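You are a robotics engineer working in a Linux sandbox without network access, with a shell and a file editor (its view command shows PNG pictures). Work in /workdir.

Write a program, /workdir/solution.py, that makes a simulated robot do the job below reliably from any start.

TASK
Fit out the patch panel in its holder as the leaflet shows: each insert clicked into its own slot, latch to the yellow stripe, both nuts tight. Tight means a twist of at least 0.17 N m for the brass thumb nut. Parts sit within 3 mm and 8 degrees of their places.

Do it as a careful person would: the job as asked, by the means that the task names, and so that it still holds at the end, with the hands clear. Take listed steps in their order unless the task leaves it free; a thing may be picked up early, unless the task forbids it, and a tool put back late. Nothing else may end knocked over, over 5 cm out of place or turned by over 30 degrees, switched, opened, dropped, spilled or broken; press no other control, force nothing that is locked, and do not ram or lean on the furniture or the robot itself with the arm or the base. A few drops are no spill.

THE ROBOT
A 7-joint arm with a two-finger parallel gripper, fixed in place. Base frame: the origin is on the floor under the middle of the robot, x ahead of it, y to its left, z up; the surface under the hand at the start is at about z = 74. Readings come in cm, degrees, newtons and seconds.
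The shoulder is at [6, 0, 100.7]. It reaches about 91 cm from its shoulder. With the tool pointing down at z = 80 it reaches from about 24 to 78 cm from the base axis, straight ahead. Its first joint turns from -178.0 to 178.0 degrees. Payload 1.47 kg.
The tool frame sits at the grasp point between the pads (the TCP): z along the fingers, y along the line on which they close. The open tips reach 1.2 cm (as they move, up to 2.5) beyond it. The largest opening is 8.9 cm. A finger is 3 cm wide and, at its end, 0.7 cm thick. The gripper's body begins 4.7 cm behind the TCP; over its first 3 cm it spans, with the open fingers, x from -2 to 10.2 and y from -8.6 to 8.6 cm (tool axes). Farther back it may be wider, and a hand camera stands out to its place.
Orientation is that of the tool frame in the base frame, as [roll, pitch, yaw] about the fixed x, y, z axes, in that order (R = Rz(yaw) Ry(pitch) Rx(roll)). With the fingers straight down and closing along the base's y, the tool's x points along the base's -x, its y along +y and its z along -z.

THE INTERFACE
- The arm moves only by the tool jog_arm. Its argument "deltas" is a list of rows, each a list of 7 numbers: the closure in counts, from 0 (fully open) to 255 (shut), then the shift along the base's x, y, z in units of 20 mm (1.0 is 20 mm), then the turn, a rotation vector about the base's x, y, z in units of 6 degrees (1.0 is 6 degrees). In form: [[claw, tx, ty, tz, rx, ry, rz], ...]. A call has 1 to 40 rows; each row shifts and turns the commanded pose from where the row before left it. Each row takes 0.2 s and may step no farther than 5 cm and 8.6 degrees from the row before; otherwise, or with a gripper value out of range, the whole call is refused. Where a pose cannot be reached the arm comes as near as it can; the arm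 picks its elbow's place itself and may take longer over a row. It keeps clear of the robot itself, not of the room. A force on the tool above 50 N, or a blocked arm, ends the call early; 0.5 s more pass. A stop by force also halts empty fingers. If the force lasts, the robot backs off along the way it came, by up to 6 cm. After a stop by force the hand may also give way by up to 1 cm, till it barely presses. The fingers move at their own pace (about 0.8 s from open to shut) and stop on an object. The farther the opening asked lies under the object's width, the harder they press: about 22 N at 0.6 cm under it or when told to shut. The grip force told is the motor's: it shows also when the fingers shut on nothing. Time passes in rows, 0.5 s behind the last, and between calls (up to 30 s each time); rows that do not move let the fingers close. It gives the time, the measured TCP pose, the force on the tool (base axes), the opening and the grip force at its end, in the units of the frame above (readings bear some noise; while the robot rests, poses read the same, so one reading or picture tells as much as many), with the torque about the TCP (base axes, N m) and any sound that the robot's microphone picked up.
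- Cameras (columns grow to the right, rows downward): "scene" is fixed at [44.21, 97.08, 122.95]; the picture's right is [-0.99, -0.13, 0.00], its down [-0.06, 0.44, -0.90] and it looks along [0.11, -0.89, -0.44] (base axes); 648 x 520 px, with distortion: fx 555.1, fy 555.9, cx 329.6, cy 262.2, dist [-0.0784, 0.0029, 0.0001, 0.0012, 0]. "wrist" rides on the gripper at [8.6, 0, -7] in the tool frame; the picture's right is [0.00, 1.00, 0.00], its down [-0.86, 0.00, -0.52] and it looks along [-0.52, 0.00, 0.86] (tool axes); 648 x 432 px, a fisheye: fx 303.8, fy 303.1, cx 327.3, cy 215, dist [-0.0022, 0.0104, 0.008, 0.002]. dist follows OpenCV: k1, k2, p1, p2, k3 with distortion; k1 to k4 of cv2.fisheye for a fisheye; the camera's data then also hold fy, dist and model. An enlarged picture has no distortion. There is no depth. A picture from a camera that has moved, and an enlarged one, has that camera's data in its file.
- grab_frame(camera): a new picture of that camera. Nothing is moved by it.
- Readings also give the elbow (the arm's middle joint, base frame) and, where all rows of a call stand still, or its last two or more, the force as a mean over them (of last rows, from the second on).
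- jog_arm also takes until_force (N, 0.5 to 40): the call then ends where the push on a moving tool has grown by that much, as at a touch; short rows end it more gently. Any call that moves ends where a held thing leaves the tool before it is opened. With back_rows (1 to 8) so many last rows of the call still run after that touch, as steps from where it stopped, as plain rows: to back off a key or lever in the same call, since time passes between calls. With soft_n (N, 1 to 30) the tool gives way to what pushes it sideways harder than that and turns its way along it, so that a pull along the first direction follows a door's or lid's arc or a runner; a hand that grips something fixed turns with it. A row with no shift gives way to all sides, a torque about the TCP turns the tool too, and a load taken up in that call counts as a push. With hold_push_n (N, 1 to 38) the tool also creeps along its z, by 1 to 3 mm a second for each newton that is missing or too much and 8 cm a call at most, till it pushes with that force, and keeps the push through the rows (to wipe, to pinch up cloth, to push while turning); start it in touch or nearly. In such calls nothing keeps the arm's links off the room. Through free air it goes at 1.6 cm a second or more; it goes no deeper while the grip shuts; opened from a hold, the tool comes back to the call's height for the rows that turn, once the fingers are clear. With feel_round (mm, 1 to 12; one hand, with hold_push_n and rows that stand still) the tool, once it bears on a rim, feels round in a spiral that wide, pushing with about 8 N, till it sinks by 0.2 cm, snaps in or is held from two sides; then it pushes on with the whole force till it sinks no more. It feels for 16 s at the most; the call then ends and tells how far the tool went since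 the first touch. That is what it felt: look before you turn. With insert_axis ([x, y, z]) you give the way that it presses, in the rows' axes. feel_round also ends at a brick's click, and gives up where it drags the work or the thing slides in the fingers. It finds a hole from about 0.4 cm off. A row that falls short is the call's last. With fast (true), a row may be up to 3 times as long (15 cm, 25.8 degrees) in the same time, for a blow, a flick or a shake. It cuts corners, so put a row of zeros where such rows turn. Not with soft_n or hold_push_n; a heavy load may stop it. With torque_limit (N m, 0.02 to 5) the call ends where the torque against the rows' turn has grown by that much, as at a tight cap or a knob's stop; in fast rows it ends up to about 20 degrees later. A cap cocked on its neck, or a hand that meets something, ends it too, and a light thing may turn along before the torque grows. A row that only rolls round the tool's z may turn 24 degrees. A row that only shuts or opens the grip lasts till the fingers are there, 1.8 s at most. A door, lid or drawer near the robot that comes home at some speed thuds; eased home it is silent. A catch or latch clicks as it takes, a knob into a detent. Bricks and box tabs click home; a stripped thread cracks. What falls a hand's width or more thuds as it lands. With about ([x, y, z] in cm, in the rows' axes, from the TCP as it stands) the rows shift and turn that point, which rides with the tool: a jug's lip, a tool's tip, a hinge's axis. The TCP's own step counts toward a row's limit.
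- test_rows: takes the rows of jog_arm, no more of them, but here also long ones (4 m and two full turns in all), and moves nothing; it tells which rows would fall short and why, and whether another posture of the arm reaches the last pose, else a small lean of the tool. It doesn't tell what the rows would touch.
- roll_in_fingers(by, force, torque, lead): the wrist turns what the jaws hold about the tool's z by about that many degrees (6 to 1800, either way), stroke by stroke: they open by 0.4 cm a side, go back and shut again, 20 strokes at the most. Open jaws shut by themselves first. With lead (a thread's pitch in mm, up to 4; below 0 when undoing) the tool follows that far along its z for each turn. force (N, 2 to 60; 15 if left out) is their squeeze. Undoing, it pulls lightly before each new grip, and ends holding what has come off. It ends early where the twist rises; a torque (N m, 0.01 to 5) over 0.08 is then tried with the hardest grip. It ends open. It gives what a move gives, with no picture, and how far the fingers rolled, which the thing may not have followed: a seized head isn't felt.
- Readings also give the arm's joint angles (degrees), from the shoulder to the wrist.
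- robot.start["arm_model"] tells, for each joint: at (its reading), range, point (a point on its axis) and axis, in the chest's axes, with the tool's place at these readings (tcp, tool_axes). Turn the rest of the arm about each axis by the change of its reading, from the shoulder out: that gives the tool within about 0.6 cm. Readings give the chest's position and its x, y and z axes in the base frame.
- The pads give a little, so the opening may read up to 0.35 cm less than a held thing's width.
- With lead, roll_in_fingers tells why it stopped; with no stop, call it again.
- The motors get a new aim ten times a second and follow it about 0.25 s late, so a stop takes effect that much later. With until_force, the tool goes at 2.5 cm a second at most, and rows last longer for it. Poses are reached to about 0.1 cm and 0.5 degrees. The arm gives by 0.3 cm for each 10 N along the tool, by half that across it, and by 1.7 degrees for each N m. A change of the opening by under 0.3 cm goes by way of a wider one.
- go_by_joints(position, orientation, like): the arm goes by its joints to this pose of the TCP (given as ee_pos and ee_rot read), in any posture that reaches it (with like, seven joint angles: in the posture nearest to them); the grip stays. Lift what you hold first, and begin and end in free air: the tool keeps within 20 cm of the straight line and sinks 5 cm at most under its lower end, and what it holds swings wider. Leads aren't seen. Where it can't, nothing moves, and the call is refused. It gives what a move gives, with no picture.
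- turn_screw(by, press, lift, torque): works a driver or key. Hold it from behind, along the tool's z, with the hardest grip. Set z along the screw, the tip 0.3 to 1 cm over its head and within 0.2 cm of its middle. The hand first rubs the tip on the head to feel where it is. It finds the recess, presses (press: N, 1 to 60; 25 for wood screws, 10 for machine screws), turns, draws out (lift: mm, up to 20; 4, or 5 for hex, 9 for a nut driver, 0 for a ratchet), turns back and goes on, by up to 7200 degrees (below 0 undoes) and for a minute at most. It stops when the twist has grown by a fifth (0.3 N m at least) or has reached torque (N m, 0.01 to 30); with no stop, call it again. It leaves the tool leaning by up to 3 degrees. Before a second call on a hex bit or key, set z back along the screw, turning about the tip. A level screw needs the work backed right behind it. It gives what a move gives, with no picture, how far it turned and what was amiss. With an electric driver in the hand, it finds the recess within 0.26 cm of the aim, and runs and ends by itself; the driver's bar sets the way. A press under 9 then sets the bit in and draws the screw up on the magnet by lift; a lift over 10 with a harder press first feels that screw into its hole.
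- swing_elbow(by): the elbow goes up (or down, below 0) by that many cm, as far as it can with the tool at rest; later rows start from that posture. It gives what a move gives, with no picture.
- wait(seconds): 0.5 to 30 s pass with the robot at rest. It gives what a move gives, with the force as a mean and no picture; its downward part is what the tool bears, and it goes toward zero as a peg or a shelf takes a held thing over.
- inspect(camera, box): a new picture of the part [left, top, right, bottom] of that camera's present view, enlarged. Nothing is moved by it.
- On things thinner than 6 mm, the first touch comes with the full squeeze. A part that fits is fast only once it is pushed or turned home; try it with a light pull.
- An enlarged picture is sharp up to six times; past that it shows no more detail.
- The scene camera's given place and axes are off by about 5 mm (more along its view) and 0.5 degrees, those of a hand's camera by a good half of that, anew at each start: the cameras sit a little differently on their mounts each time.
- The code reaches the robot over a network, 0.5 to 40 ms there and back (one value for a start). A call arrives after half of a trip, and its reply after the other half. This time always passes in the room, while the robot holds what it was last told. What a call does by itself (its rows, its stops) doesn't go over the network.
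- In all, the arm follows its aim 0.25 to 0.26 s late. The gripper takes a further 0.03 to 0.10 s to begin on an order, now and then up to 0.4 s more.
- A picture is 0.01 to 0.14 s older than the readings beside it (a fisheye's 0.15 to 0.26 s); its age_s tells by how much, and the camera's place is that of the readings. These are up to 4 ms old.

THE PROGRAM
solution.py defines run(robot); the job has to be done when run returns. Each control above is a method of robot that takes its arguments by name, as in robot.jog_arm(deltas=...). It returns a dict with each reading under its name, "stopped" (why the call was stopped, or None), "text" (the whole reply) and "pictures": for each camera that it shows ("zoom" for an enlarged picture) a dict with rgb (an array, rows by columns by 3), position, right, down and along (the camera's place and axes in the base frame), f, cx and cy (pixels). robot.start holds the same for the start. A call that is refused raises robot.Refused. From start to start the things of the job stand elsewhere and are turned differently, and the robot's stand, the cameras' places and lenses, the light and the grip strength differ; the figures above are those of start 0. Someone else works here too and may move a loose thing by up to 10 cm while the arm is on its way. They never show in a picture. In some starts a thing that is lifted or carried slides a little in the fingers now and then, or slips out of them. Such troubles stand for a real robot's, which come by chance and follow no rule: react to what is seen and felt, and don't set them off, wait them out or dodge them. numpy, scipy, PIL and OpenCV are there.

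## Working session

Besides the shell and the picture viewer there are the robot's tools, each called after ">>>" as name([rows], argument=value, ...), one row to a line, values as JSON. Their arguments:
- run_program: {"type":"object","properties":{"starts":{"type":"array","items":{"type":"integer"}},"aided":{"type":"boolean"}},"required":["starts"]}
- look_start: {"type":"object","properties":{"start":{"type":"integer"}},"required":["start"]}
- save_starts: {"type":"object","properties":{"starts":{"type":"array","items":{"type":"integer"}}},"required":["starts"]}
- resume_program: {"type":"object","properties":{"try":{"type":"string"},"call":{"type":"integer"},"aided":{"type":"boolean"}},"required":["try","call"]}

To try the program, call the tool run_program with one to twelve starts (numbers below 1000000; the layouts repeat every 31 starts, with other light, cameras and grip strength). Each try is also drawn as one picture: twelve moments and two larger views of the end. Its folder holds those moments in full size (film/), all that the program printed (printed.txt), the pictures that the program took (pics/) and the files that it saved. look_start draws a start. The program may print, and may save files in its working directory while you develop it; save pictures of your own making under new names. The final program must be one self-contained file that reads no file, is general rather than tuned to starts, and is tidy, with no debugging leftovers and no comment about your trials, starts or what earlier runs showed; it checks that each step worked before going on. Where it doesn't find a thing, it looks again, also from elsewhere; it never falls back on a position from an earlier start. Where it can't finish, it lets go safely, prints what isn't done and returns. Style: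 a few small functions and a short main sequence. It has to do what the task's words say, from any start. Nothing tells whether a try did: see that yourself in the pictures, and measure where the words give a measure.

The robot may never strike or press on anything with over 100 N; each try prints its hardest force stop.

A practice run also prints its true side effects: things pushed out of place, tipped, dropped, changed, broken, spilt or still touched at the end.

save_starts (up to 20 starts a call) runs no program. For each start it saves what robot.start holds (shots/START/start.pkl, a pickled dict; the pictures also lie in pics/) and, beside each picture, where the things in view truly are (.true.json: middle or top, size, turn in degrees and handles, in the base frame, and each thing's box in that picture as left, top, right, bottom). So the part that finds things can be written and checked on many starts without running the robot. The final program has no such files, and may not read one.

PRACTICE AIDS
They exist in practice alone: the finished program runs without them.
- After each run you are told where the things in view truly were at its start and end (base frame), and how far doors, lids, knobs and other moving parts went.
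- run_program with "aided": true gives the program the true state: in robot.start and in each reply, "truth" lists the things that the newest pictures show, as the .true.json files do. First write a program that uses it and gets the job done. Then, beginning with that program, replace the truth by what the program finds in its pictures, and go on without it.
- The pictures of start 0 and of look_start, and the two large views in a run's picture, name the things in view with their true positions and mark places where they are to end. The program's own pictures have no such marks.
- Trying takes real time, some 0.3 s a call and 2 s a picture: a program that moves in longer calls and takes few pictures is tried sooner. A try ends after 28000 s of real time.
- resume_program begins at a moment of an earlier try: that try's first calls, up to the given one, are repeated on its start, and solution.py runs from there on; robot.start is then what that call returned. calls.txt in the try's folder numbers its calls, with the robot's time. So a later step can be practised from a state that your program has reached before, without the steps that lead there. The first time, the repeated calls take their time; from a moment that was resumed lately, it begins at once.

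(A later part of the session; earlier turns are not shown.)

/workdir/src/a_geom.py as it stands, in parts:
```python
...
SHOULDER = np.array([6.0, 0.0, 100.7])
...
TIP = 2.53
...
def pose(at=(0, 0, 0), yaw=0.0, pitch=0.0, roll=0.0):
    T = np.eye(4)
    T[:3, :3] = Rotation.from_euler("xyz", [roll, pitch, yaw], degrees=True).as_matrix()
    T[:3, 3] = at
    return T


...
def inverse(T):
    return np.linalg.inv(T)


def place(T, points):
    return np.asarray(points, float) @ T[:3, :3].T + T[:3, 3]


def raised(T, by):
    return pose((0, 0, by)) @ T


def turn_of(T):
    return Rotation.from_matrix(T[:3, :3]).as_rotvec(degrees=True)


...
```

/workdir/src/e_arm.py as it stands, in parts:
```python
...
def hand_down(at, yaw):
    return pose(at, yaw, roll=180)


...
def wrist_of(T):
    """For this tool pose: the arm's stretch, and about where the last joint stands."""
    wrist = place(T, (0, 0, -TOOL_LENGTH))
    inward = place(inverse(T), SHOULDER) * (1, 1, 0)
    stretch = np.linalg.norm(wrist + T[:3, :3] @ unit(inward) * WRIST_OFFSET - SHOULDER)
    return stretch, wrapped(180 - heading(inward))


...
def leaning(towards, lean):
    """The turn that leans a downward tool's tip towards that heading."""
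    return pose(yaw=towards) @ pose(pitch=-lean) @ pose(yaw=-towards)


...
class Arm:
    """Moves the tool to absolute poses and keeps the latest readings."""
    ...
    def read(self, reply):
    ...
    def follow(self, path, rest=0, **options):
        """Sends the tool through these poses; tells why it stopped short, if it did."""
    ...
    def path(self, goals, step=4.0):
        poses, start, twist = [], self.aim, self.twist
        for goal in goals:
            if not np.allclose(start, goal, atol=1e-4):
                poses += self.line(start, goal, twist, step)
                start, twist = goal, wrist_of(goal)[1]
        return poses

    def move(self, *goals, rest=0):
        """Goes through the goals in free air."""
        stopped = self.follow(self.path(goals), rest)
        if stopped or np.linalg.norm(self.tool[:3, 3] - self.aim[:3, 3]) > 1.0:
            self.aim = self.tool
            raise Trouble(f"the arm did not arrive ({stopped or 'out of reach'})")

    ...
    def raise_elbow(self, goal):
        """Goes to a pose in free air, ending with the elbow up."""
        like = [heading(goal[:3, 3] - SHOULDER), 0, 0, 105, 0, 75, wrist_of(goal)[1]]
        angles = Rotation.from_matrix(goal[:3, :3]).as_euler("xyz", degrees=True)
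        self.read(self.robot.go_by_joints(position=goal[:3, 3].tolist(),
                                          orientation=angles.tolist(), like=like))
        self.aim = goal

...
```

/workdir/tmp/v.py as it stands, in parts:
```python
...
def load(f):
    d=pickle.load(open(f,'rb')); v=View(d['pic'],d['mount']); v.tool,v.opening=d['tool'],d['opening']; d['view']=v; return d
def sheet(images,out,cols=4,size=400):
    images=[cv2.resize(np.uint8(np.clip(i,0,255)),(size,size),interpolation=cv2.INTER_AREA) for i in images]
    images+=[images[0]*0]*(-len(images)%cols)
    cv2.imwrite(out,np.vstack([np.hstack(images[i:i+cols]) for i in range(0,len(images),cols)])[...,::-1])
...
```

```bash
cd /workdir && mkdir -p data/r19 && for d in runs/019_start*; do s=${d##*start}; for f in $(find $d -name 'v*.pkl'); do ln -f $f data/r19/s${s}_$(basename $f); done; done; ls data/r19 | sed 's/.*_//' | sort | uniq -c; df -h . | tail -1; for d in runs/019_start*; do echo == $d; grep -h -E 'DROPPED|LANDED|TROUBLE|NO TRUTH' $(find $d -name log.txt) | sed -E "s/'size': \[[^]]*\], //; s/'box'.*\}//; s/'foot_top_z[^,}]*//" | cut -c1-230 | grep -v DROPPED; done
```

```text
     76 again.pkl
     81 held.pkl
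    275 look.pkl
    304 near.pkl
/dev/vda        252G  5.2G   77G   7% /
== runs/019_start167
 105   220 LANDED {'name': 'blue keystone jack', 'centre': [81.0, 24.0, 74.8], 'yaw': -175.0, 'tilt': 90, , 75.7]} [-2.94, 13.5, -1.4] from [13.48, -5.81, -6.0]
 129   274 LANDED {'name': 'orange keystone jack', 'centre': [62.2, 18.3, 75.6], 'yaw': -84.0, 'tilt': 0, , 77.3]} [2.72, -5.31, -0.6] from [3.89, 0.29, -4.39]
 186   393 LANDED {'name': 'blank insert', 'centre': [74.2, 27.7, 75.0], 'yaw': 3.0, 'tilt': 116, , 76.6]} [-6.58, 6.74, -1.2] from [6.71, 2.92, -5.35]
 212   450 LANDED {'name': 'blank insert', 'centre': [67.5, 12.5, 76.9], 'yaw': 159.0, 'tilt': 117, , 78.3]} [8.61, 0.02, 0.7] from [-0.07, -2.45, -3.56]
 234   500 LANDED {'name': 'long spacer', 'centre': [61.6, 24.2, 74.6], 'yaw': -94.0, 'tilt': 90, , 75.6]} [-3.1, -5.87, -1.6] from [-5.88, -8.0, -9.95]
 256   541 LANDED {'name': 'long spacer', 'centre': [61.5, 28.4, 75.8], 'yaw': 92.0, 'tilt': 0, , 77.6]} [-7.3, -5.96, -0.4] from [-3.82, 11.75, -9.56]
 277   596 LANDED {'name': 'cable bar', 'centre': [60.2, 20.6, 75.5], 'yaw': 94.0, 'tilt': 5, , 77.0]} [0.5, -7.27, -0.7] from [-7.2, -0.46, -7.74]
 301   650 LANDED {'name': 'brass thumb nut', 'centre': [60.1, 31.6, 74.7], 'yaw': 157.0, 'tilt': 180, , 75.4]} [-10.5, -7.36, -1.5] from [-7.25, -0.83, -8.85]
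 314   678 TROUBLE the nut cannot be reached
== runs/019_start168
  40   102 LANDED {'name': 'red keystone jack', 'centre': [42.1, -3.6, 75.1], 'yaw': 19.0, 'tilt': 90, , 76.3]} [19.55, -20.41, -1.13] from [-8.9, -11.83, -6.17]
  88   204 LANDED {'name': 'blue keystone jack', 'centre': [50.5, 26.4, 75.1], 'yaw': 95.0, 'tilt': 90, , 76.3]} [-10.41, -11.98, -1.13] from [-12.01, 1.57, -5.7]
 114   270 LANDED {'name': 'orange keystone jack', 'centre': [46.0, 37.6, 74.8], 'yaw': -172.0, 'tilt': 90, , 75.7]} [-21.61, -16.46, -1.43] from [-7.4, 3.57, -5.2]
 155   357 LANDED {'name': 'green keystone jack', 'centre': [42.0, -1.9, 75.1], 'yaw': 49.0, 'tilt': 90, , 76.3]} [17.87, -20.52, -1.13] from [-18.03, 0.53, -10.17]
 188   424 TROUBLE the fingers touched something beside the blank
 201   445 LANDED {'name': 'long spacer', 'centre': [70.1, 26.3, 75.8], 'yaw': 114.0, 'tilt': 0, , 77.6]} [-10.3, 7.6, -0.43] from [6.9, -0.19, -9.67]
 228   498 LANDED {'name': 'long spacer', 'centre': [62.5, 4.8, 78.0], 'yaw': 18.0, 'tilt': 0, , 79.8]} [11.19, -0.02, 1.77] from [0.09, 0.11, -6.7]
 252   544 LANDED {'name': 'cable bar', 'centre': [57.6, 17.7, 74.5], 'yaw': 92.0, 'tilt': 0, , 75.0]} [-1.71, -4.91, -1.73] from [-4.92, 1.69, -8.82]
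 276   587 LANDED {'name': 'brass thumb nut', 'centre': [65.8, 52.8, 74.9], 'yaw': 103.0, 'tilt': 40, , 76.5]} [-36.8, 3.32, -1.33] from [3.39, 25.64, -9.39]
 319   722 LANDED {'name': 'brass thumb nut', 'centre': [52.5, -30.4, 74.7], 'yaw': -153.0, 'tilt': 0, , 75.4]} [46.38, -10.05, -1.53] from [-9.48, -34.46, -9.65]
== runs/019_start170
 170   320 LANDED {'name': 'blank insert', 'centre': [67.7, -0.1, 75.2], 'yaw': -127.0, 'tilt': 0, , 76.5]} [16.09, 5.17, -1.09] from [4.74, -8.02, -9.6]
 193   369 LANDED {'name': 'blank insert', 'centre': [62.6, 9.5, 77.0], 'yaw': -85.0, 'tilt': 35, , 78.5]} [6.49, 0.07, 0.71] from [0.05, -0.26, -3.49]
 220   422 LANDED {'name': 'long spacer', 'centre': [62.5, 27.3, 78.0], 'yaw': -58.0, 'tilt': 0, , 79.8]} [-11.31, -0.04, 1.71] from [0.13, 0.01, -6.76]
 245   472 LANDED {'name': 'long spacer', 'centre': [60.9, -2.0, 74.6], 'yaw': 56.0, 'tilt': 90, , 75.6]} [17.99, -1.63, -1.69] from [-1.63, -6.64, -10.03]
 268   513 LANDED {'name': 'cable bar', 'centre': [58.3, 16.7, 74.5], 'yaw': -90.0, 'tilt': 0, , 75.0]} [-0.71, -4.23, -1.79] from [-4.2, 0.74, -8.82]
 292   558 LANDED {'name': 'brass thumb nut', 'centre': [56.7, 36.9, 74.7], 'yaw': -24.0, 'tilt': 0, , 75.4]} [-20.91, -5.84, -1.59] from [0.06, 0.01, -4.47]
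 336   694 LANDED {'name': 'brass thumb nut', 'centre': [61.2, -21.3, 74.7], 'yaw': 62.0, 'tilt': 180, , 75.4]} [37.29, -1.33, -1.59] from [-1.43, -26.08, -9.61]
== runs/019_start171
 177   356 LANDED {'name': 'blank insert', 'centre': [77.9, 5.1, 75.0], 'yaw': 3.0, 'tilt': 116, , 76.6]} [5.81, 10.53, -1.32] from [10.53, -9.82, -7.8]
 203   416 LANDED {'name': 'blank insert', 'centre': [95.9, 23.9, 75.1], 'yaw': 146.0, 'tilt': 109, , 76.5]} [-13.05, 28.46, -1.22] from [35.52, 13.43, -9.9]
 227   475 LANDED {'name': 'long spacer', 'centre': [60.4, 29.8, 75.8], 'yaw': -3.0, 'tilt': 0, , 77.6]} [-18.83, -7.06, -0.52] from [-4.6, 4.94, -9.73]
 251   520 LANDED {'name': 'long spacer', 'centre': [57.9, 1.1, 74.6], 'yaw': -98.0, 'tilt': 90, , 75.6]} [9.87, -9.46, -1.72] from [-8.45, 0.98, -10.88]
 278   574 LANDED {'name': 'cable bar', 'centre': [48.4, 20.4, 74.5], 'yaw': -14.0, 'tilt': 0, , 75.0]} [-9.39, -19.03, -1.82] from [-6.37, 2.95, -9.53]
 301   622 LANDED {'name': 'brass thumb nut', 'centre': [78.6, 18.9, 74.7], 'yaw': -55.0, 'tilt': 0, , 75.4]} [-7.99, 11.18, -1.62] from [11.13, -3.37, -8.96]
 325   669 LANDED {'name': 'brass thumb nut', 'centre': [59.6, -3.5, 74.9], 'yaw': -116.0, 'tilt': 40, , 76.5]} [14.47, -7.75, -1.42] from [-7.68, -3.09, -8.74]
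== runs/019_start172
  43   112 LANDED {'name': 'red keystone jack', 'centre': [43.4, 29.0, 74.8], 'yaw': 67.0, 'tilt': 90, , 75.7]} [-2.96, -19.09, -1.41] from [-3.78, 1.27, -6.57]
  68   162 LANDED {'name': 'yellow keystone jack', 'centre': [45.0, 24.3, 75.1], 'yaw': -90.0, 'tilt': 90, , 76.3]} [1.74, -17.49, -1.11] from [-15.54, -6.3, -6.17]
 180   520 LANDED {'name': 'green keystone jack', 'centre': [69.7, 26.8, 74.8], 'yaw': 72.0, 'tilt': 90, , 75.7]} [-0.81, 7.18, -1.41] from [7.07, 2.24, -6.11]
 203   575 LANDED {'name': 'blank insert', 'centre': [57.8, 21.2, 75.2], 'yaw': -167.0, 'tilt': 180, , 76.5]} [4.81, -4.72, -1.01] from [-4.85, -8.4, -5.19]
 226   620 LANDED {'name': 'blank insert', 'centre': [50.5, 50.0, 75.2], 'yaw': -90.0, 'tilt': 0, , 76.5]} [-23.98, -12.06, -1.01] from [-0.24, -0.11, -4.27]
 308  1023 TROUBLE no spacer is to be seen
 343  1093 LANDED {'name': 'brass thumb nut', 'centre': [54.2, 33.6, 74.7], 'yaw': 172.0, 'tilt': 0, , 75.4]} [-7.62, -8.34, -1.51] from [-8.33, -3.58, -8.65]
 366  1140 LANDED {'name': 'brass thumb nut', 'centre': [62.6, 14.7, 82.1], 'yaw': 85.0, 'tilt': 0, , 82.8]} [11.27, 0.09, 5.89] from [0.17, 0.05, -1.36]
== runs/019_start173
 160   331 LANDED {'name': 'green keystone jack', 'centre': [67.9, 19.6, 77.2], 'yaw': -76.0, 'tilt': 61, , 79.3]} [1.46, 0.38, 0.95] from [0.34, -0.28, -3.8]
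 184   377 LANDED {'name': 'blank insert', 'centre': [67.3, 24.7, 77.0], 'yaw': -90.0, 'tilt': 23, , 78.6]} [-3.64, -0.22, 0.75] from [-0.17, -0.19, -3.4]
 205   424 LANDED {'name': 'blank insert', 'centre': [67.8, 14.6, 76.9], 'yaw': -91.0, 'tilt': 14, , 78.4]} [6.46, 0.27, 0.65] from [0.31, -0.27, -3.57]
 312   584 LANDED {'name': 'brass thumb nut', 'centre': [56.1, 13.2, 74.9], 'yaw': 101.0, 'tilt': 40, , 76.5]} [7.74, -11.41, -1.35] from [-3.65, -6.27, -9.46]
 336   632 LANDED {'name': 'brass thumb nut', 'centre': [58.5, 29.6, 74.7], 'yaw': -156.0, 'tilt': 0, , 75.4]} [-8.66, -9.01, -1.55] from [-0.02, -0.04, -4.36]
== runs/019_start175
  42   107 LANDED {'name': 'red keystone jack', 'centre': [60.3, 36.8, 75.6], 'yaw': 131.0, 'tilt': 180, , 77.3]} [-20.79, -7.25, -0.65] from [10.84, -3.23, -4.32]
  92   206 LANDED {'name': 'blue keystone jack', 'centre': [63.3, 16.2, 75.7], 'yaw': 1.0, 'tilt': 64, , 77.7]} [-0.18, -4.24, -0.55] from [-4.32, -8.57, -5.17]
 188   373 LANDED {'name': 'blank insert', 'centre': [62.5, 8.0, 75.3], 'yaw': -38.0, 'tilt': 107, , 77.0]} [7.98, -4.99, -0.95] from [-5.09, -1.61, -5.6]
 269   499 LANDED {'name': 'brass thumb nut', 'centre': [67.8, 26.0, 82.0], 'yaw': -169.0, 'tilt': 90, , 83.7]} [-10.04, 0.22, 5.75] from [0.24, -1.18, -1.59]
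 291   556 LANDED {'name': 'brass thumb nut', 'centre': [79.0, 1.0, 74.9], 'yaw': 173.0, 'tilt': 40, , 76.5]} [14.94, 11.46, -1.35] from [11.49, -3.71, -8.61]
== runs/019_start176
  81   194 LANDED {'name': 'yellow keystone jack', 'centre': [52.3, 24.5, 74.8], 'yaw': -148.0, 'tilt': 90, , 75.7]} [1.6, -10.19, -1.44] from [-4.86, -5.61, -6.45]
 124   278 LANDED {'name': 'orange keystone jack', 'centre': [54.2, 48.7, 74.8], 'yaw': -39.0, 'tilt': 90, , 75.7]} [-22.61, -8.42, -1.44] from [-2.11, 7.34, -6.65]
 210   522 LANDED {'name': 'blank insert', 'centre': [47.5, 6.4, 74.8], 'yaw': 128.0, 'tilt': 97, , 75.8]} [19.79, -14.79, -1.44] from [-15.07, -23.48, -6.22]
 237   575 LANDED {'name': 'blank insert', 'centre': [55.4, 18.2, 74.8], 'yaw': 2.0, 'tilt': 90, , 75.7]} [7.94, -6.96, -1.44] from [-3.55, -3.42, -6.05]
 318   716 LANDED {'name': 'brass thumb nut', 'centre': [69.8, 41.2, 74.7], 'yaw': -54.0, 'tilt': 0, , 75.4]} [-15.15, 7.36, -1.54] from [13.42, 36.22, -4.37]
 360   820 LANDED {'name': 'brass thumb nut', 'centre': [69.6, 4.2, 74.7], 'yaw': -20.0, 'tilt': 0, , 75.4]} [21.85, 7.2, -1.54] from [6.4, -1.54, -9.57]
== runs/019_start177
  64   147 LANDED {'name': 'yellow keystone jack', 'centre': [49.7, 23.6, 75.1], 'yaw': -5.0, 'tilt': 90, , 76.3]} [-12.53, -12.83, -1.19] from [-12.51, 4.93, -10.14]
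 130   301 LANDED {'name': 'white keystone jack', 'centre': [63.1, 5.3, 77.0], 'yaw': 51.0, 'tilt': 90, , 77.9]} [5.71, 0.52, 0.71] from [0.65, -2.12, -3.83]
 175   379 LANDED {'name': 'blank insert', 'centre': [54.5, 19.0, 75.0], 'yaw': -113.0, 'tilt': 116, , 76.6]} [-8.02, -8.11, -1.29] from [-8.2, 4.17, -5.94]
 209   437 TROUBLE the blank did not go onto its seat
 307   608 LANDED {'name': 'brass thumb nut', 'centre': [71.5, 29.6, 74.9], 'yaw': 95.0, 'tilt': 40, , 76.5]} [-18.63, 8.94, -1.39] from [8.47, 7.57, -8.98]
 333   658 LANDED {'name': 'brass thumb nut', 'centre': [70.5, -19.1, 74.7], 'yaw': 33.0, 'tilt': 180, , 75.4]} [30.07, 7.93, -1.59] from [7.81, -18.85, -9.02]
== runs/019_start179
  43   105 LANDED {'name': 'red keystone jack', 'centre': [68.4, 48.5, 75.6], 'yaw': 94.0, 'tilt': 0, , 77.3]} [-27.46, 5.9, -0.67] from [14.88, 3.82, -5.28]
 134   253 LANDED {'name': 'white keystone jack', 'centre': [50.4, 2.4, 74.8], 'yaw': -65.0, 'tilt': 90, , 75.7]} [18.64, -12.1, -1.47] from [-9.69, -11.65, -6.53]
 179   332 LANDED {'name': 'blank insert', 'centre': [47.4, 26.6, 74.8], 'yaw': -10.0, 'tilt': 90, , 75.7]} [-5.64, -15.04, -1.47] from [-13.54, 2.4, -6.19]
 203   380 LANDED {'name': 'blank insert', 'centre': [66.6, -4.0, 74.8], 'yaw': 152.0, 'tilt': 90, , 75.7]} [24.98, 4.13, -1.47] from [13.41, -3.66, -9.86]
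 289   523 LANDED {'name': 'brass thumb nut', 'centre': [62.6, 18.8, 81.5], 'yaw': 68.0, 'tilt': 0, , 82.2]} [2.21, 0.12, 5.23] from [0.27, -13.63, -2.9]
 314   569 LANDED {'name': 'brass thumb nut', 'centre': [54.8, 42.2, 75.2], 'yaw': -84.0, 'tilt': 90, , 76.9]} [-21.19, -7.7, -1.07] from [-1.73, 0.16, -3.93]
== runs/019_start181
  99   206 LANDED {'name': 'blue keystone jack', 'centre': [67.3, 9.8, 77.3], 'yaw': -90.0, 'tilt': 14, , 79.2]} [-8.72, -0.21, 1.02] from [-0.3, -0.11, -3.35]
 177   346 LANDED {'name': 'blank insert', 'centre': [49.2, -36.0, 74.8], 'yaw': -125.0, 'tilt': 95, , 75.8]} [37.06, -18.26, -1.48] from [-8.31, -13.71, -6.05]
 202   400 LANDED {'name': 'blank insert', 'centre': [49.9, 21.5, 74.8], 'yaw': -78.0, 'tilt': 97, , 75.8]} [-20.43, -17.46, -1.48] from [-17.43, 26.8, -5.73]
 290   544 LANDED {'name': 'brass thumb nut', 'centre': [49.6, 25.8, 74.7], 'yaw': 17.0, 'tilt': 180, , 75.4]} [-24.76, -17.78, -1.58] from [-9.72, 7.22, -9.85]
 314   589 LANDED {'name': 'brass thumb nut', 'centre': [80.5, -9.5, 74.7], 'yaw': 110.0, 'tilt': 180, , 75.4]} [10.65, 12.99, -1.58] from [13.11, 0.59, -9.67]
== runs/019_start182
 139   428 LANDED {'name': 'orange keystone jack', 'centre': [62.1, 23.9, 77.9], 'yaw': -71.0, 'tilt': 0, , 79.5]} [7.15, -0.47, 1.61] from [-0.42, 1.64, -2.94]
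 201   548 LANDED {'name': 'blank insert', 'centre': [62.6, 34.9, 76.7], 'yaw': -89.0, 'tilt': 0, , 77.9]} [-3.81, 0.01, 0.41] from [-0.09, 0.02, -3.78]
 244   628 TROUBLE the blank did not go onto its seat
 262   659 LANDED {'name': 'long spacer', 'centre': [56.8, 28.9, 74.6], 'yaw': -108.0, 'tilt': 90, , 75.6]} [2.19, -5.72, -1.69] from [-0.72, 0.3, -10.91]
 305   732 LANDED {'name': 'cable bar', 'centre': [62.5, 31.1, 79.7], 'yaw': -90.0, 'tilt': 3, , 80.9]} [-0.03, -0.03, 3.41] from [0.07, 0.16, -3.73]
 327   773 LANDED {'name': 'brass thumb nut', 'centre': [48.1, 45.5, 74.7], 'yaw': -73.0, 'tilt': 0, , 75.4]} [-14.43, -14.42, -1.59] from [-7.21, 1.63, -9.91]
 349   816 LANDED {'name': 'brass thumb nut', 'centre': [73.3, 19.2, 74.7], 'yaw': -49.0, 'tilt': 180, , 75.4]} [11.87, 10.77, -1.59] from [10.92, -0.55, -8.94]
```

```bash
cd /workdir && cat tmp/v.py tmp/common.py tmp/ed.py
```

```text
exec(open('/workdir/tmp/common.py').read())
def load(f):
    d=pickle.load(open(f,'rb')); v=View(d['pic'],d['mount']); v.tool,v.opening=d['tool'],d['opening']; d['view']=v; return d
def sheet(images,out,cols=4,size=400):
    images=[cv2.resize(np.uint8(np.clip(i,0,255)),(size,size),interpolation=cv2.INTER_AREA) for i in images]
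    images+=[images[0]*0]*(-len(images)%cols)
    cv2.imwrite(out,np.vstack([np.hstack(images[i:i+cols]) for i in range(0,len(images),cols)])[...,::-1])
def true_parts(d):
    out=[]
    for t in d['truth']:
        k=[v for n,v in {'jack':'jack','blank':'blank','spacer':'spacer','nut':'nut','cable bar':'bar'}.items() if n in t['name']]
        if not k or 'centre' not in t: continue
        k=k[0]; T=pose((*t['centre'][:2],t['foot_top_z'][0]),t['yaw'])
        if k in('jack','blank'): T=T@pose((0,-.085,0))
        if k=='bar': T=T@pose((-11.3,0,0))
        p=Part(k,T,t['name'].split()[0] if k=='jack' else ''); p.tilt=t.get('tilt'); out.append(p)
    return out
import sys,glob,pickle,json,time; sys.path.insert(0,'/workdir')
exec(''.join(open(f).read() for f in sorted(glob.glob('/workdir/src/[a-w]_*.py'))))
TR=pickle.load(open('/workdir/tmp/truth.pkl','rb'))
def survey(s): return pickle.load(open(f'/workdir/data/survey_{s}.pkl','rb'))
STARTS=sorted(int(f.split('_')[-1][:-4]) for f in glob.glob('/workdir/data/survey_*.pkl'))
def sub(p,a,b):
    p='/workdir/src/'+p; s=open(p).read(); assert s.count(a)==1,(p,a,s.count(a)); open(p,'w').write(s.replace(a,b))
def between(p,a,b,new):
    p='/workdir/src/'+p; s=open(p).read(); i=s.index(a); j=s.index(b,i) if b else len(s); open(p,'w').write(s[:i]+new+s[j:])
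```

```bash
cd /workdir && cat > tmp/d1.py <<'E'
exec(open('/workdir/tmp/v.py').read())
def cases():
    out=[]
    for f in sorted(glob.glob('/workdir/data/r19/*_again.pkl')):
        s,n=f.split('/')[-1].split('_')[:2]
        near=[g for g in sorted(glob.glob(f'/workdir/data/r19/{s}_*_near.pkl')) if g.split('/')[-1].split('_')[1]>n][:4]
        out.append((f,near))
    return out
if __name__=='__main__':
    C=cases(); rows=[]
    for i,(f,near) in enumerate(C):
        d=pickle.load(open(f,'rb')); print(i,f[-22:-10],d['name'],d['t']['tilt'],d['t']['centre'][2],end=' | ')
    ims=[]
    for i in map(int,sys.argv[1:]):
        ims+=[load(g)['view'].rgb for g in C[i][1]]
    if ims: sheet(ims,'/workdir/tmp/o.png',4,380)
E
python tmp/d1.py 3 7 15 30
```

```text
0 9/s167_v0107 blue jack 90 74.8 | 1 9/s167_v0131 orange jack 0 75.6 | 2 9/s167_v0188 blank 116 75.0 | 3 9/s167_v0214 blank 117 76.9 | 4 9/s167_v0236 spacer 90 74.6 | 5 9/s167_v0258 spacer 0 75.8 | 6 9/s167_v0279 bar 5 75.5 | 7 9/s167_v0303 nut 180 74.7 | 8 9/s168_v0042 red jack 90 75.1 | 9 9/s168_v0090 blue jack 90 75.1 | 10 9/s168_v0116 orange jack 90 74.8 | 11 9/s168_v0157 green jack 90 75.1 | 12 9/s168_v0203 spacer 0 75.8 | 13 9/s168_v0230 spacer 0 78.0 | 14 9/s168_v0254 bar 0 74.5 | 15 9/s168_v0278 nut 40 74.9 | 16 9/s168_v0321 nut 0 74.7 | 17 9/s170_v0172 blank 0 75.2 | 18 9/s170_v0195 blank 35 77.0 | 19 9/s170_v0222 spacer 0 78.0 | 20 9/s170_v0247 spacer 90 74.6 | 21 9/s170_v0270 bar 0 74.5 | 22 9/s170_v0294 nut 0 74.7 | 23 9/s170_v0338 nut 180 74.7 | 24 9/s171_v0179 blank 116 75.0 | 25 9/s171_v0205 blank 109 75.1 | 26 9/s171_v0229 spacer 0 75.8 | 27 9/s171_v0253 spacer 90 74.6 | 28 9/s171_v0280 bar 0 74.5 | 29 9/s171_v0303 nut 0 74.7 | 30 9/s171_v0327 nut 40 74.9 | 31 9/s172_v0045 red jack 90 74.8 | 32 9/s172_v0070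 yellow jack 90 75.1 | 33 9/s172_v0182 green jack 90 74.8 | 34 9/s172_v0205 blank 180 75.2 | 35 9/s172_v0228 blank 0 75.2 | 36 9/s172_v0345 nut 0 74.7 | 37 9/s172_v0368 nut 0 82.1 | 38 9/s173_v0162 green jack 61 77.2 | 39 9/s173_v0186 blank 23 77.0 | 40 9/s173_v0207 blank 14 76.9 | 41 9/s173_v0314 nut 40 74.9 | 42 9/s173_v0338 nut 0 74.7 | 43 9/s175_v0044 red jack 180 75.6 | 44 9/s175_v0094 blue jack 64 75.7 | 45 9/s175_v0190 blank 107 75.3 | 46 9/s175_v0271 nut 90 82.0 | 47 9/s175_v0293 nut 40 74.9 | 48 9/s176_v0083 yellow jack 90 74.8 | 49 9/s176_v0126 orange jack 90 74.8 | 50 9/s176_v0212 blank 97 74.8 | 51 9/s176_v0239 blank 90 74.8 | 52 9/s176_v0320 nut 0 74.7 | 53 9/s176_v0362 nut 0 74.7 | 54 9/s177_v0066 yellow jack 90 75.1 | 55 9/s177_v0132 white jack 90 77.0 | 56 9/s177_v0177 blank 116 75.0 | 57 9/s177_v0309 nut 40 74.9 | 58 9/s177_v0335 nut 180 74.7 | 59 9/s179_v0045 red jack 0 75.6 | 60 9/s179_v0136 white jack 90 74.8 | 61 9/s179_v0181 blank 90 74.8 | 62 9/s179_v0205 blank 90 74.8 | 63 9/s179_v0291 nut 0 81.5 | 64 9/s179_v0316 nut 90 75.2 | 65 9/s181_v0101 blue jack 14 77.3 | 66 9/s181_v0179 blank 95 74.8 | 67 9/s181_v0204 blank 97 74.8 | 68 9/s181_v0292 nut 180 74.7 | 69 9/s181_v0316 nut 180 74.7 | 70 9/s182_v0141 orange jack 0 77.9 | 71 9/s182_v0203 blank 0 76.7 | 72 9/s182_v0264 spacer 90 74.6 | 73 9/s182_v0307 bar 3 79.7 | 74 9/s182_v0329 nut 0 74.7 | 75 9/s182_v0351 nut 180 74.7 | 
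```

View /workdir/tmp/o.png

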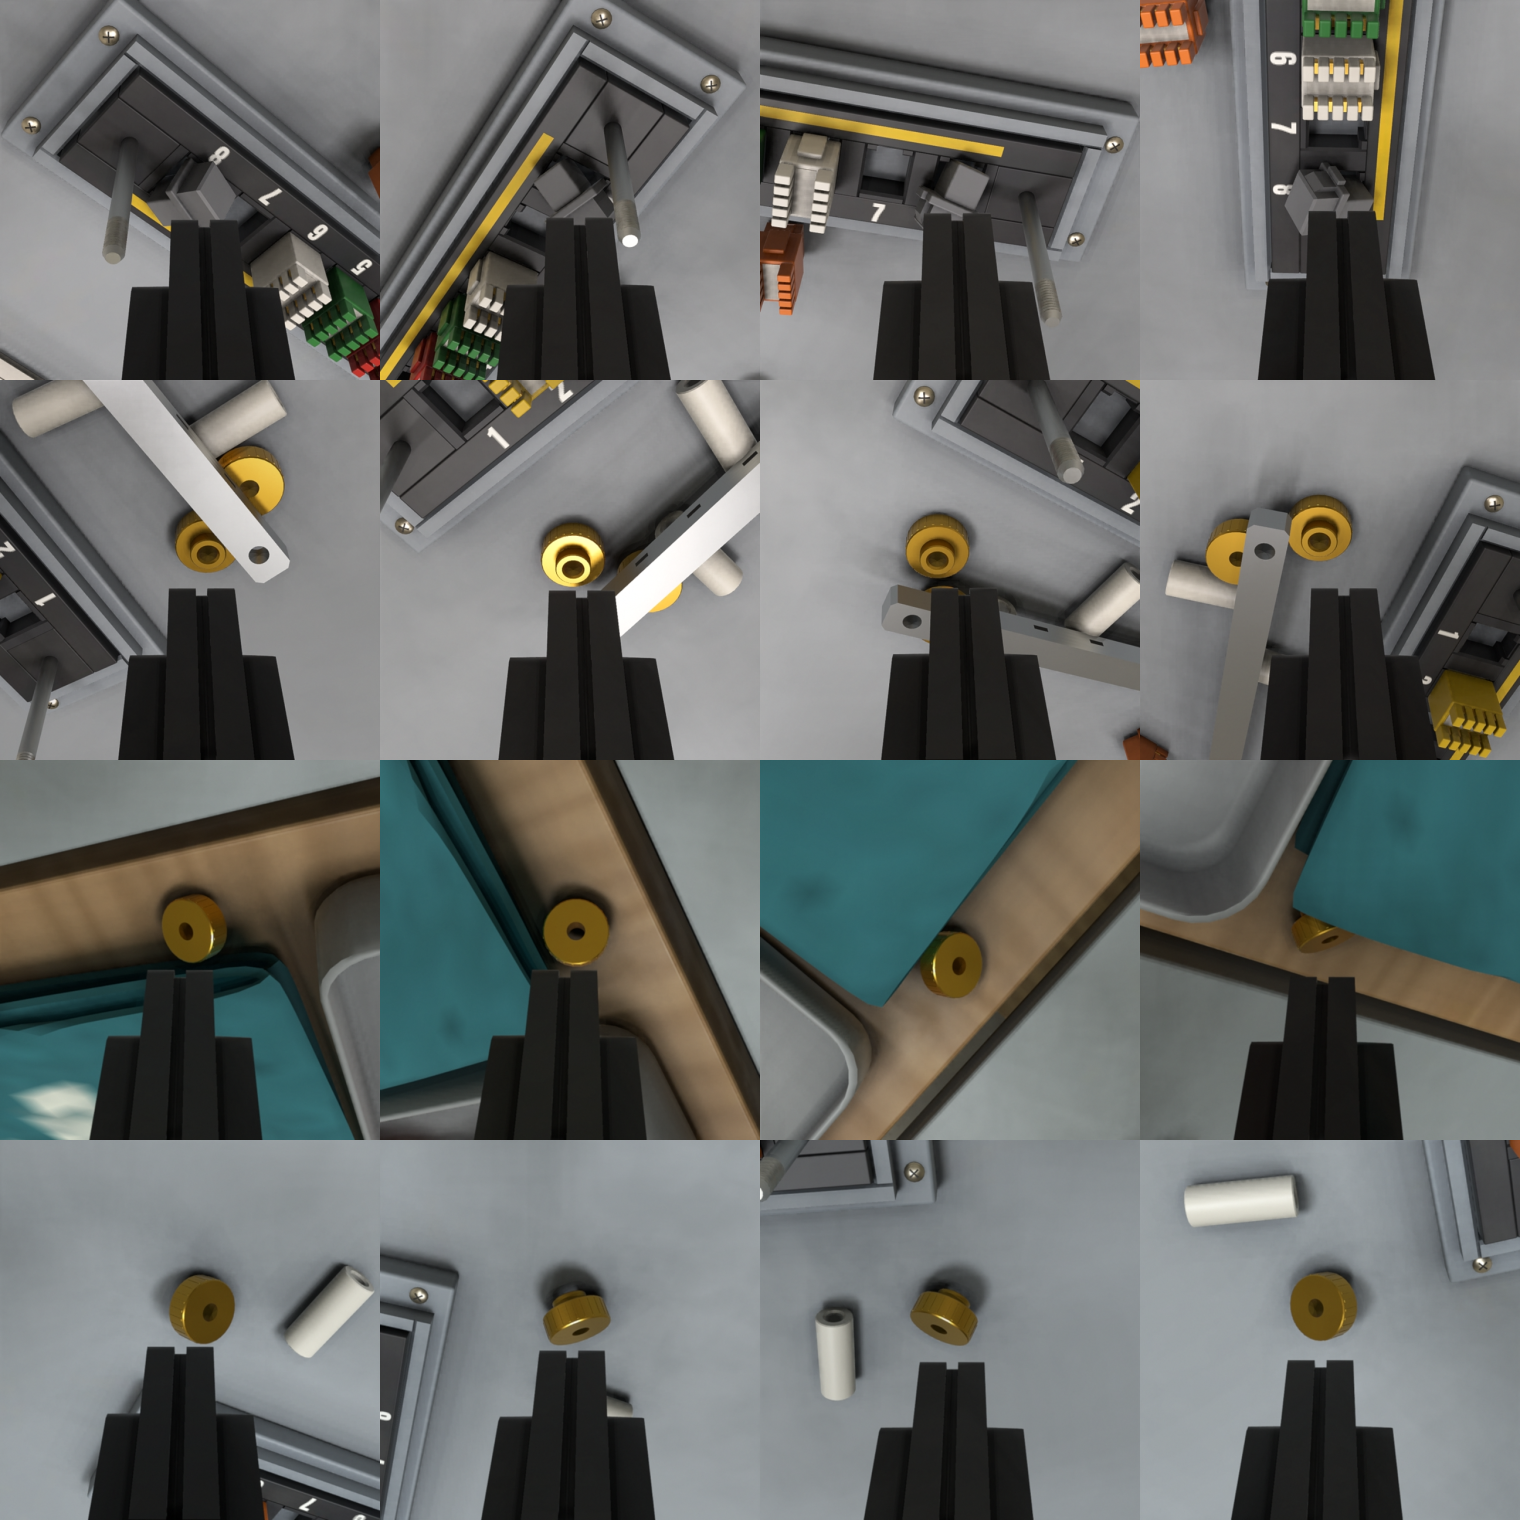

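```bash
cd /workdir && cat > tmp/d2.py <<'E'
exec(open('/workdir/tmp/d1.py').read().split("if __name__")[0])
C=cases(); ims=[]
for i in map(int,sys.argv[1:]):
    for g in C[i][1][:4:2]:
        r=load(g)['view'].rgb; h=len(r); ims.append(r[h//6:h*3//4, h//5:h*4//5])
sheet(ims,'/workdir/tmp/o.png',6,260)
E
python tmp/d2.py 18 38 39 40 44 45 46 55 63 65 70 71 37 13 73 2 50 51
```

```text
(no output)
```

View /workdir/tmp/o.png

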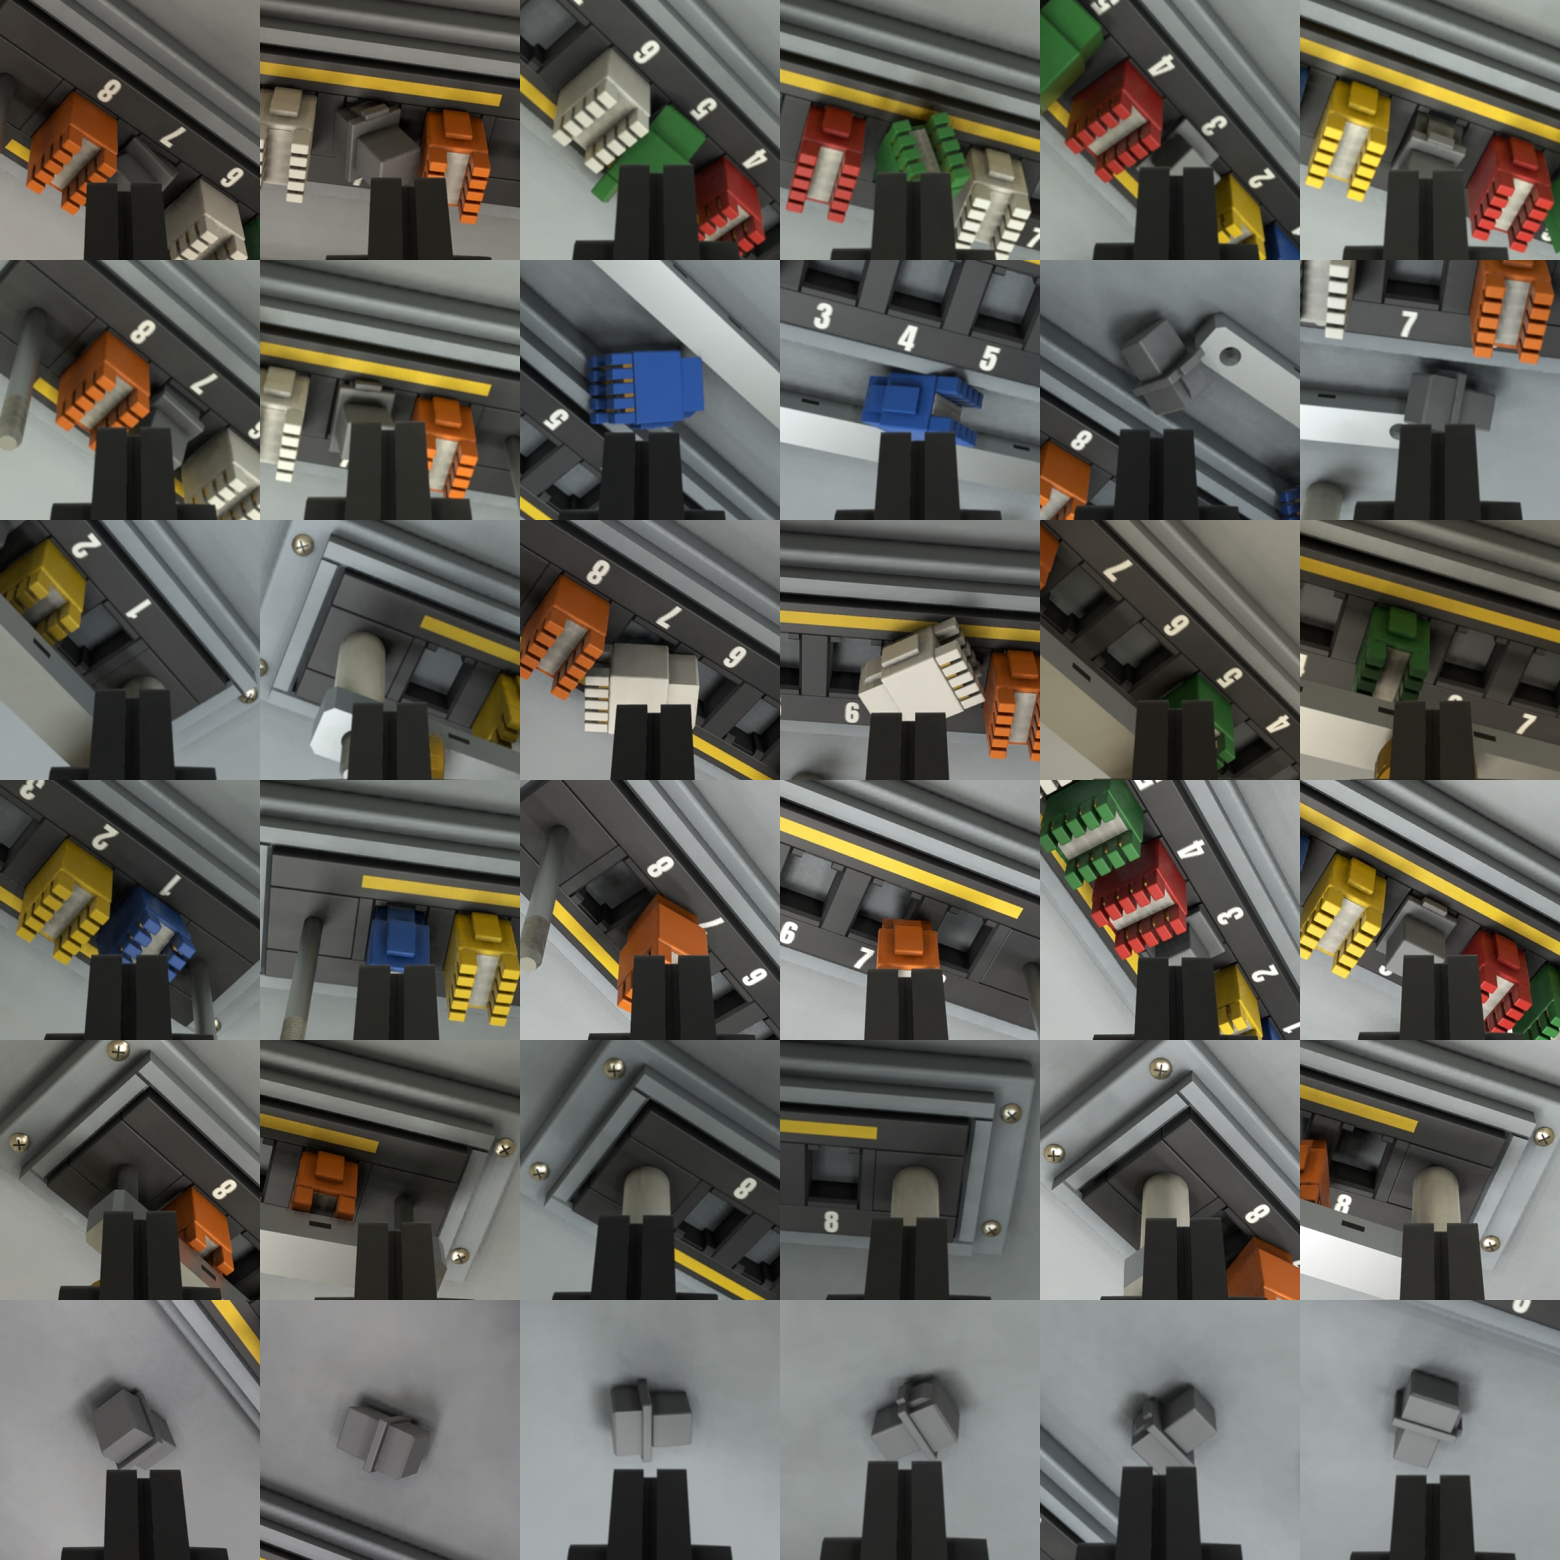

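```bash
cd /workdir && cat > tmp/x_lean.py <<'E'

def run(robot):
    arm=Arm(robot); out=open('log.txt','w')
    def P(*a): print(*a,file=out,flush=True)
    P(robot.start['arm_model'])
    r={0:38,1:48,2:58,3:66}[int(np.random.default_rng().integers(1))+IDX(robot)]
    P('r',r)
    def home(yaw): return hand_down(SHOULDER*(1,1,0)+(r,0,92),yaw)
    arm.raise_elbow(raised(home(30),5))
    first=True
    for yaw in (0,30,60,90,120,150,-45,-90,-135):
        try: arm.move(home(yaw))
        except Trouble as e: P('home',yaw,e)
        for lean in (-30,62):
            tip=place(home(yaw),(0,0,TIP))
            T=pose(tip)@leaning(yaw,lean)@pose(-tip)@home(yaw)
            rows=[];a=arm.aim
            for Q in arm.path([T]): rows.append([0,*(Q[:3,3]-a[:3,3])/2,*turn_of(Q@inverse(a))/6]); a=Q
            rep=robot.test_rows(deltas=np.array(rows).tolist())
            if first: P({k:v for k,v in rep.items() if k!='pictures'}); first=False
            st=arm.follow(arm.path([T]),rest=3); m=inverse(T)@arm.tool
            P(yaw,lean,'model',np.round(wrist_of(T)),'err',np.round(np.linalg.norm(m[:3,3]),2),np.round(np.linalg.norm(turn_of(m)),1),st,np.round(arm.reply['joint angles']).astype(int).tolist(),'elb',np.round(arm.reply['elbow']).astype(int).tolist(),'|',rep['text'][:150].replace('\n',' '))
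        try: arm.move(home(yaw))
        except Trouble as e: P('back',yaw,e)
        if arm.reply['elbow'][2]<112: arm.raise_elbow(raised(home(yaw),3)); P('elbow raised')
E
python - <<'E'
import pickle
for s in range(4): print(s,pickle.load(open(f'/workdir/shots/{s}/start.pkl','rb'))['ee_pos'])
E
```

```text
0 [45.15, -10.34, 102.04]
1 [45.53, 6.66, 108.86]
2 [39.21, 14.44, 107.11]
3 [47.34, -0.38, 102.07]
```

```bash
cd /workdir && cat >> tmp/x_lean.py <<'E'
def IDX(robot): return int(np.argmin([abs(robot.start['ee_pos'][1]-y) for y in (-10.34,6.66,14.44,-.38)]))
E
cat src/[a-e]_*.py tmp/x_lean.py > solution.py
```

```text
(no output)
```

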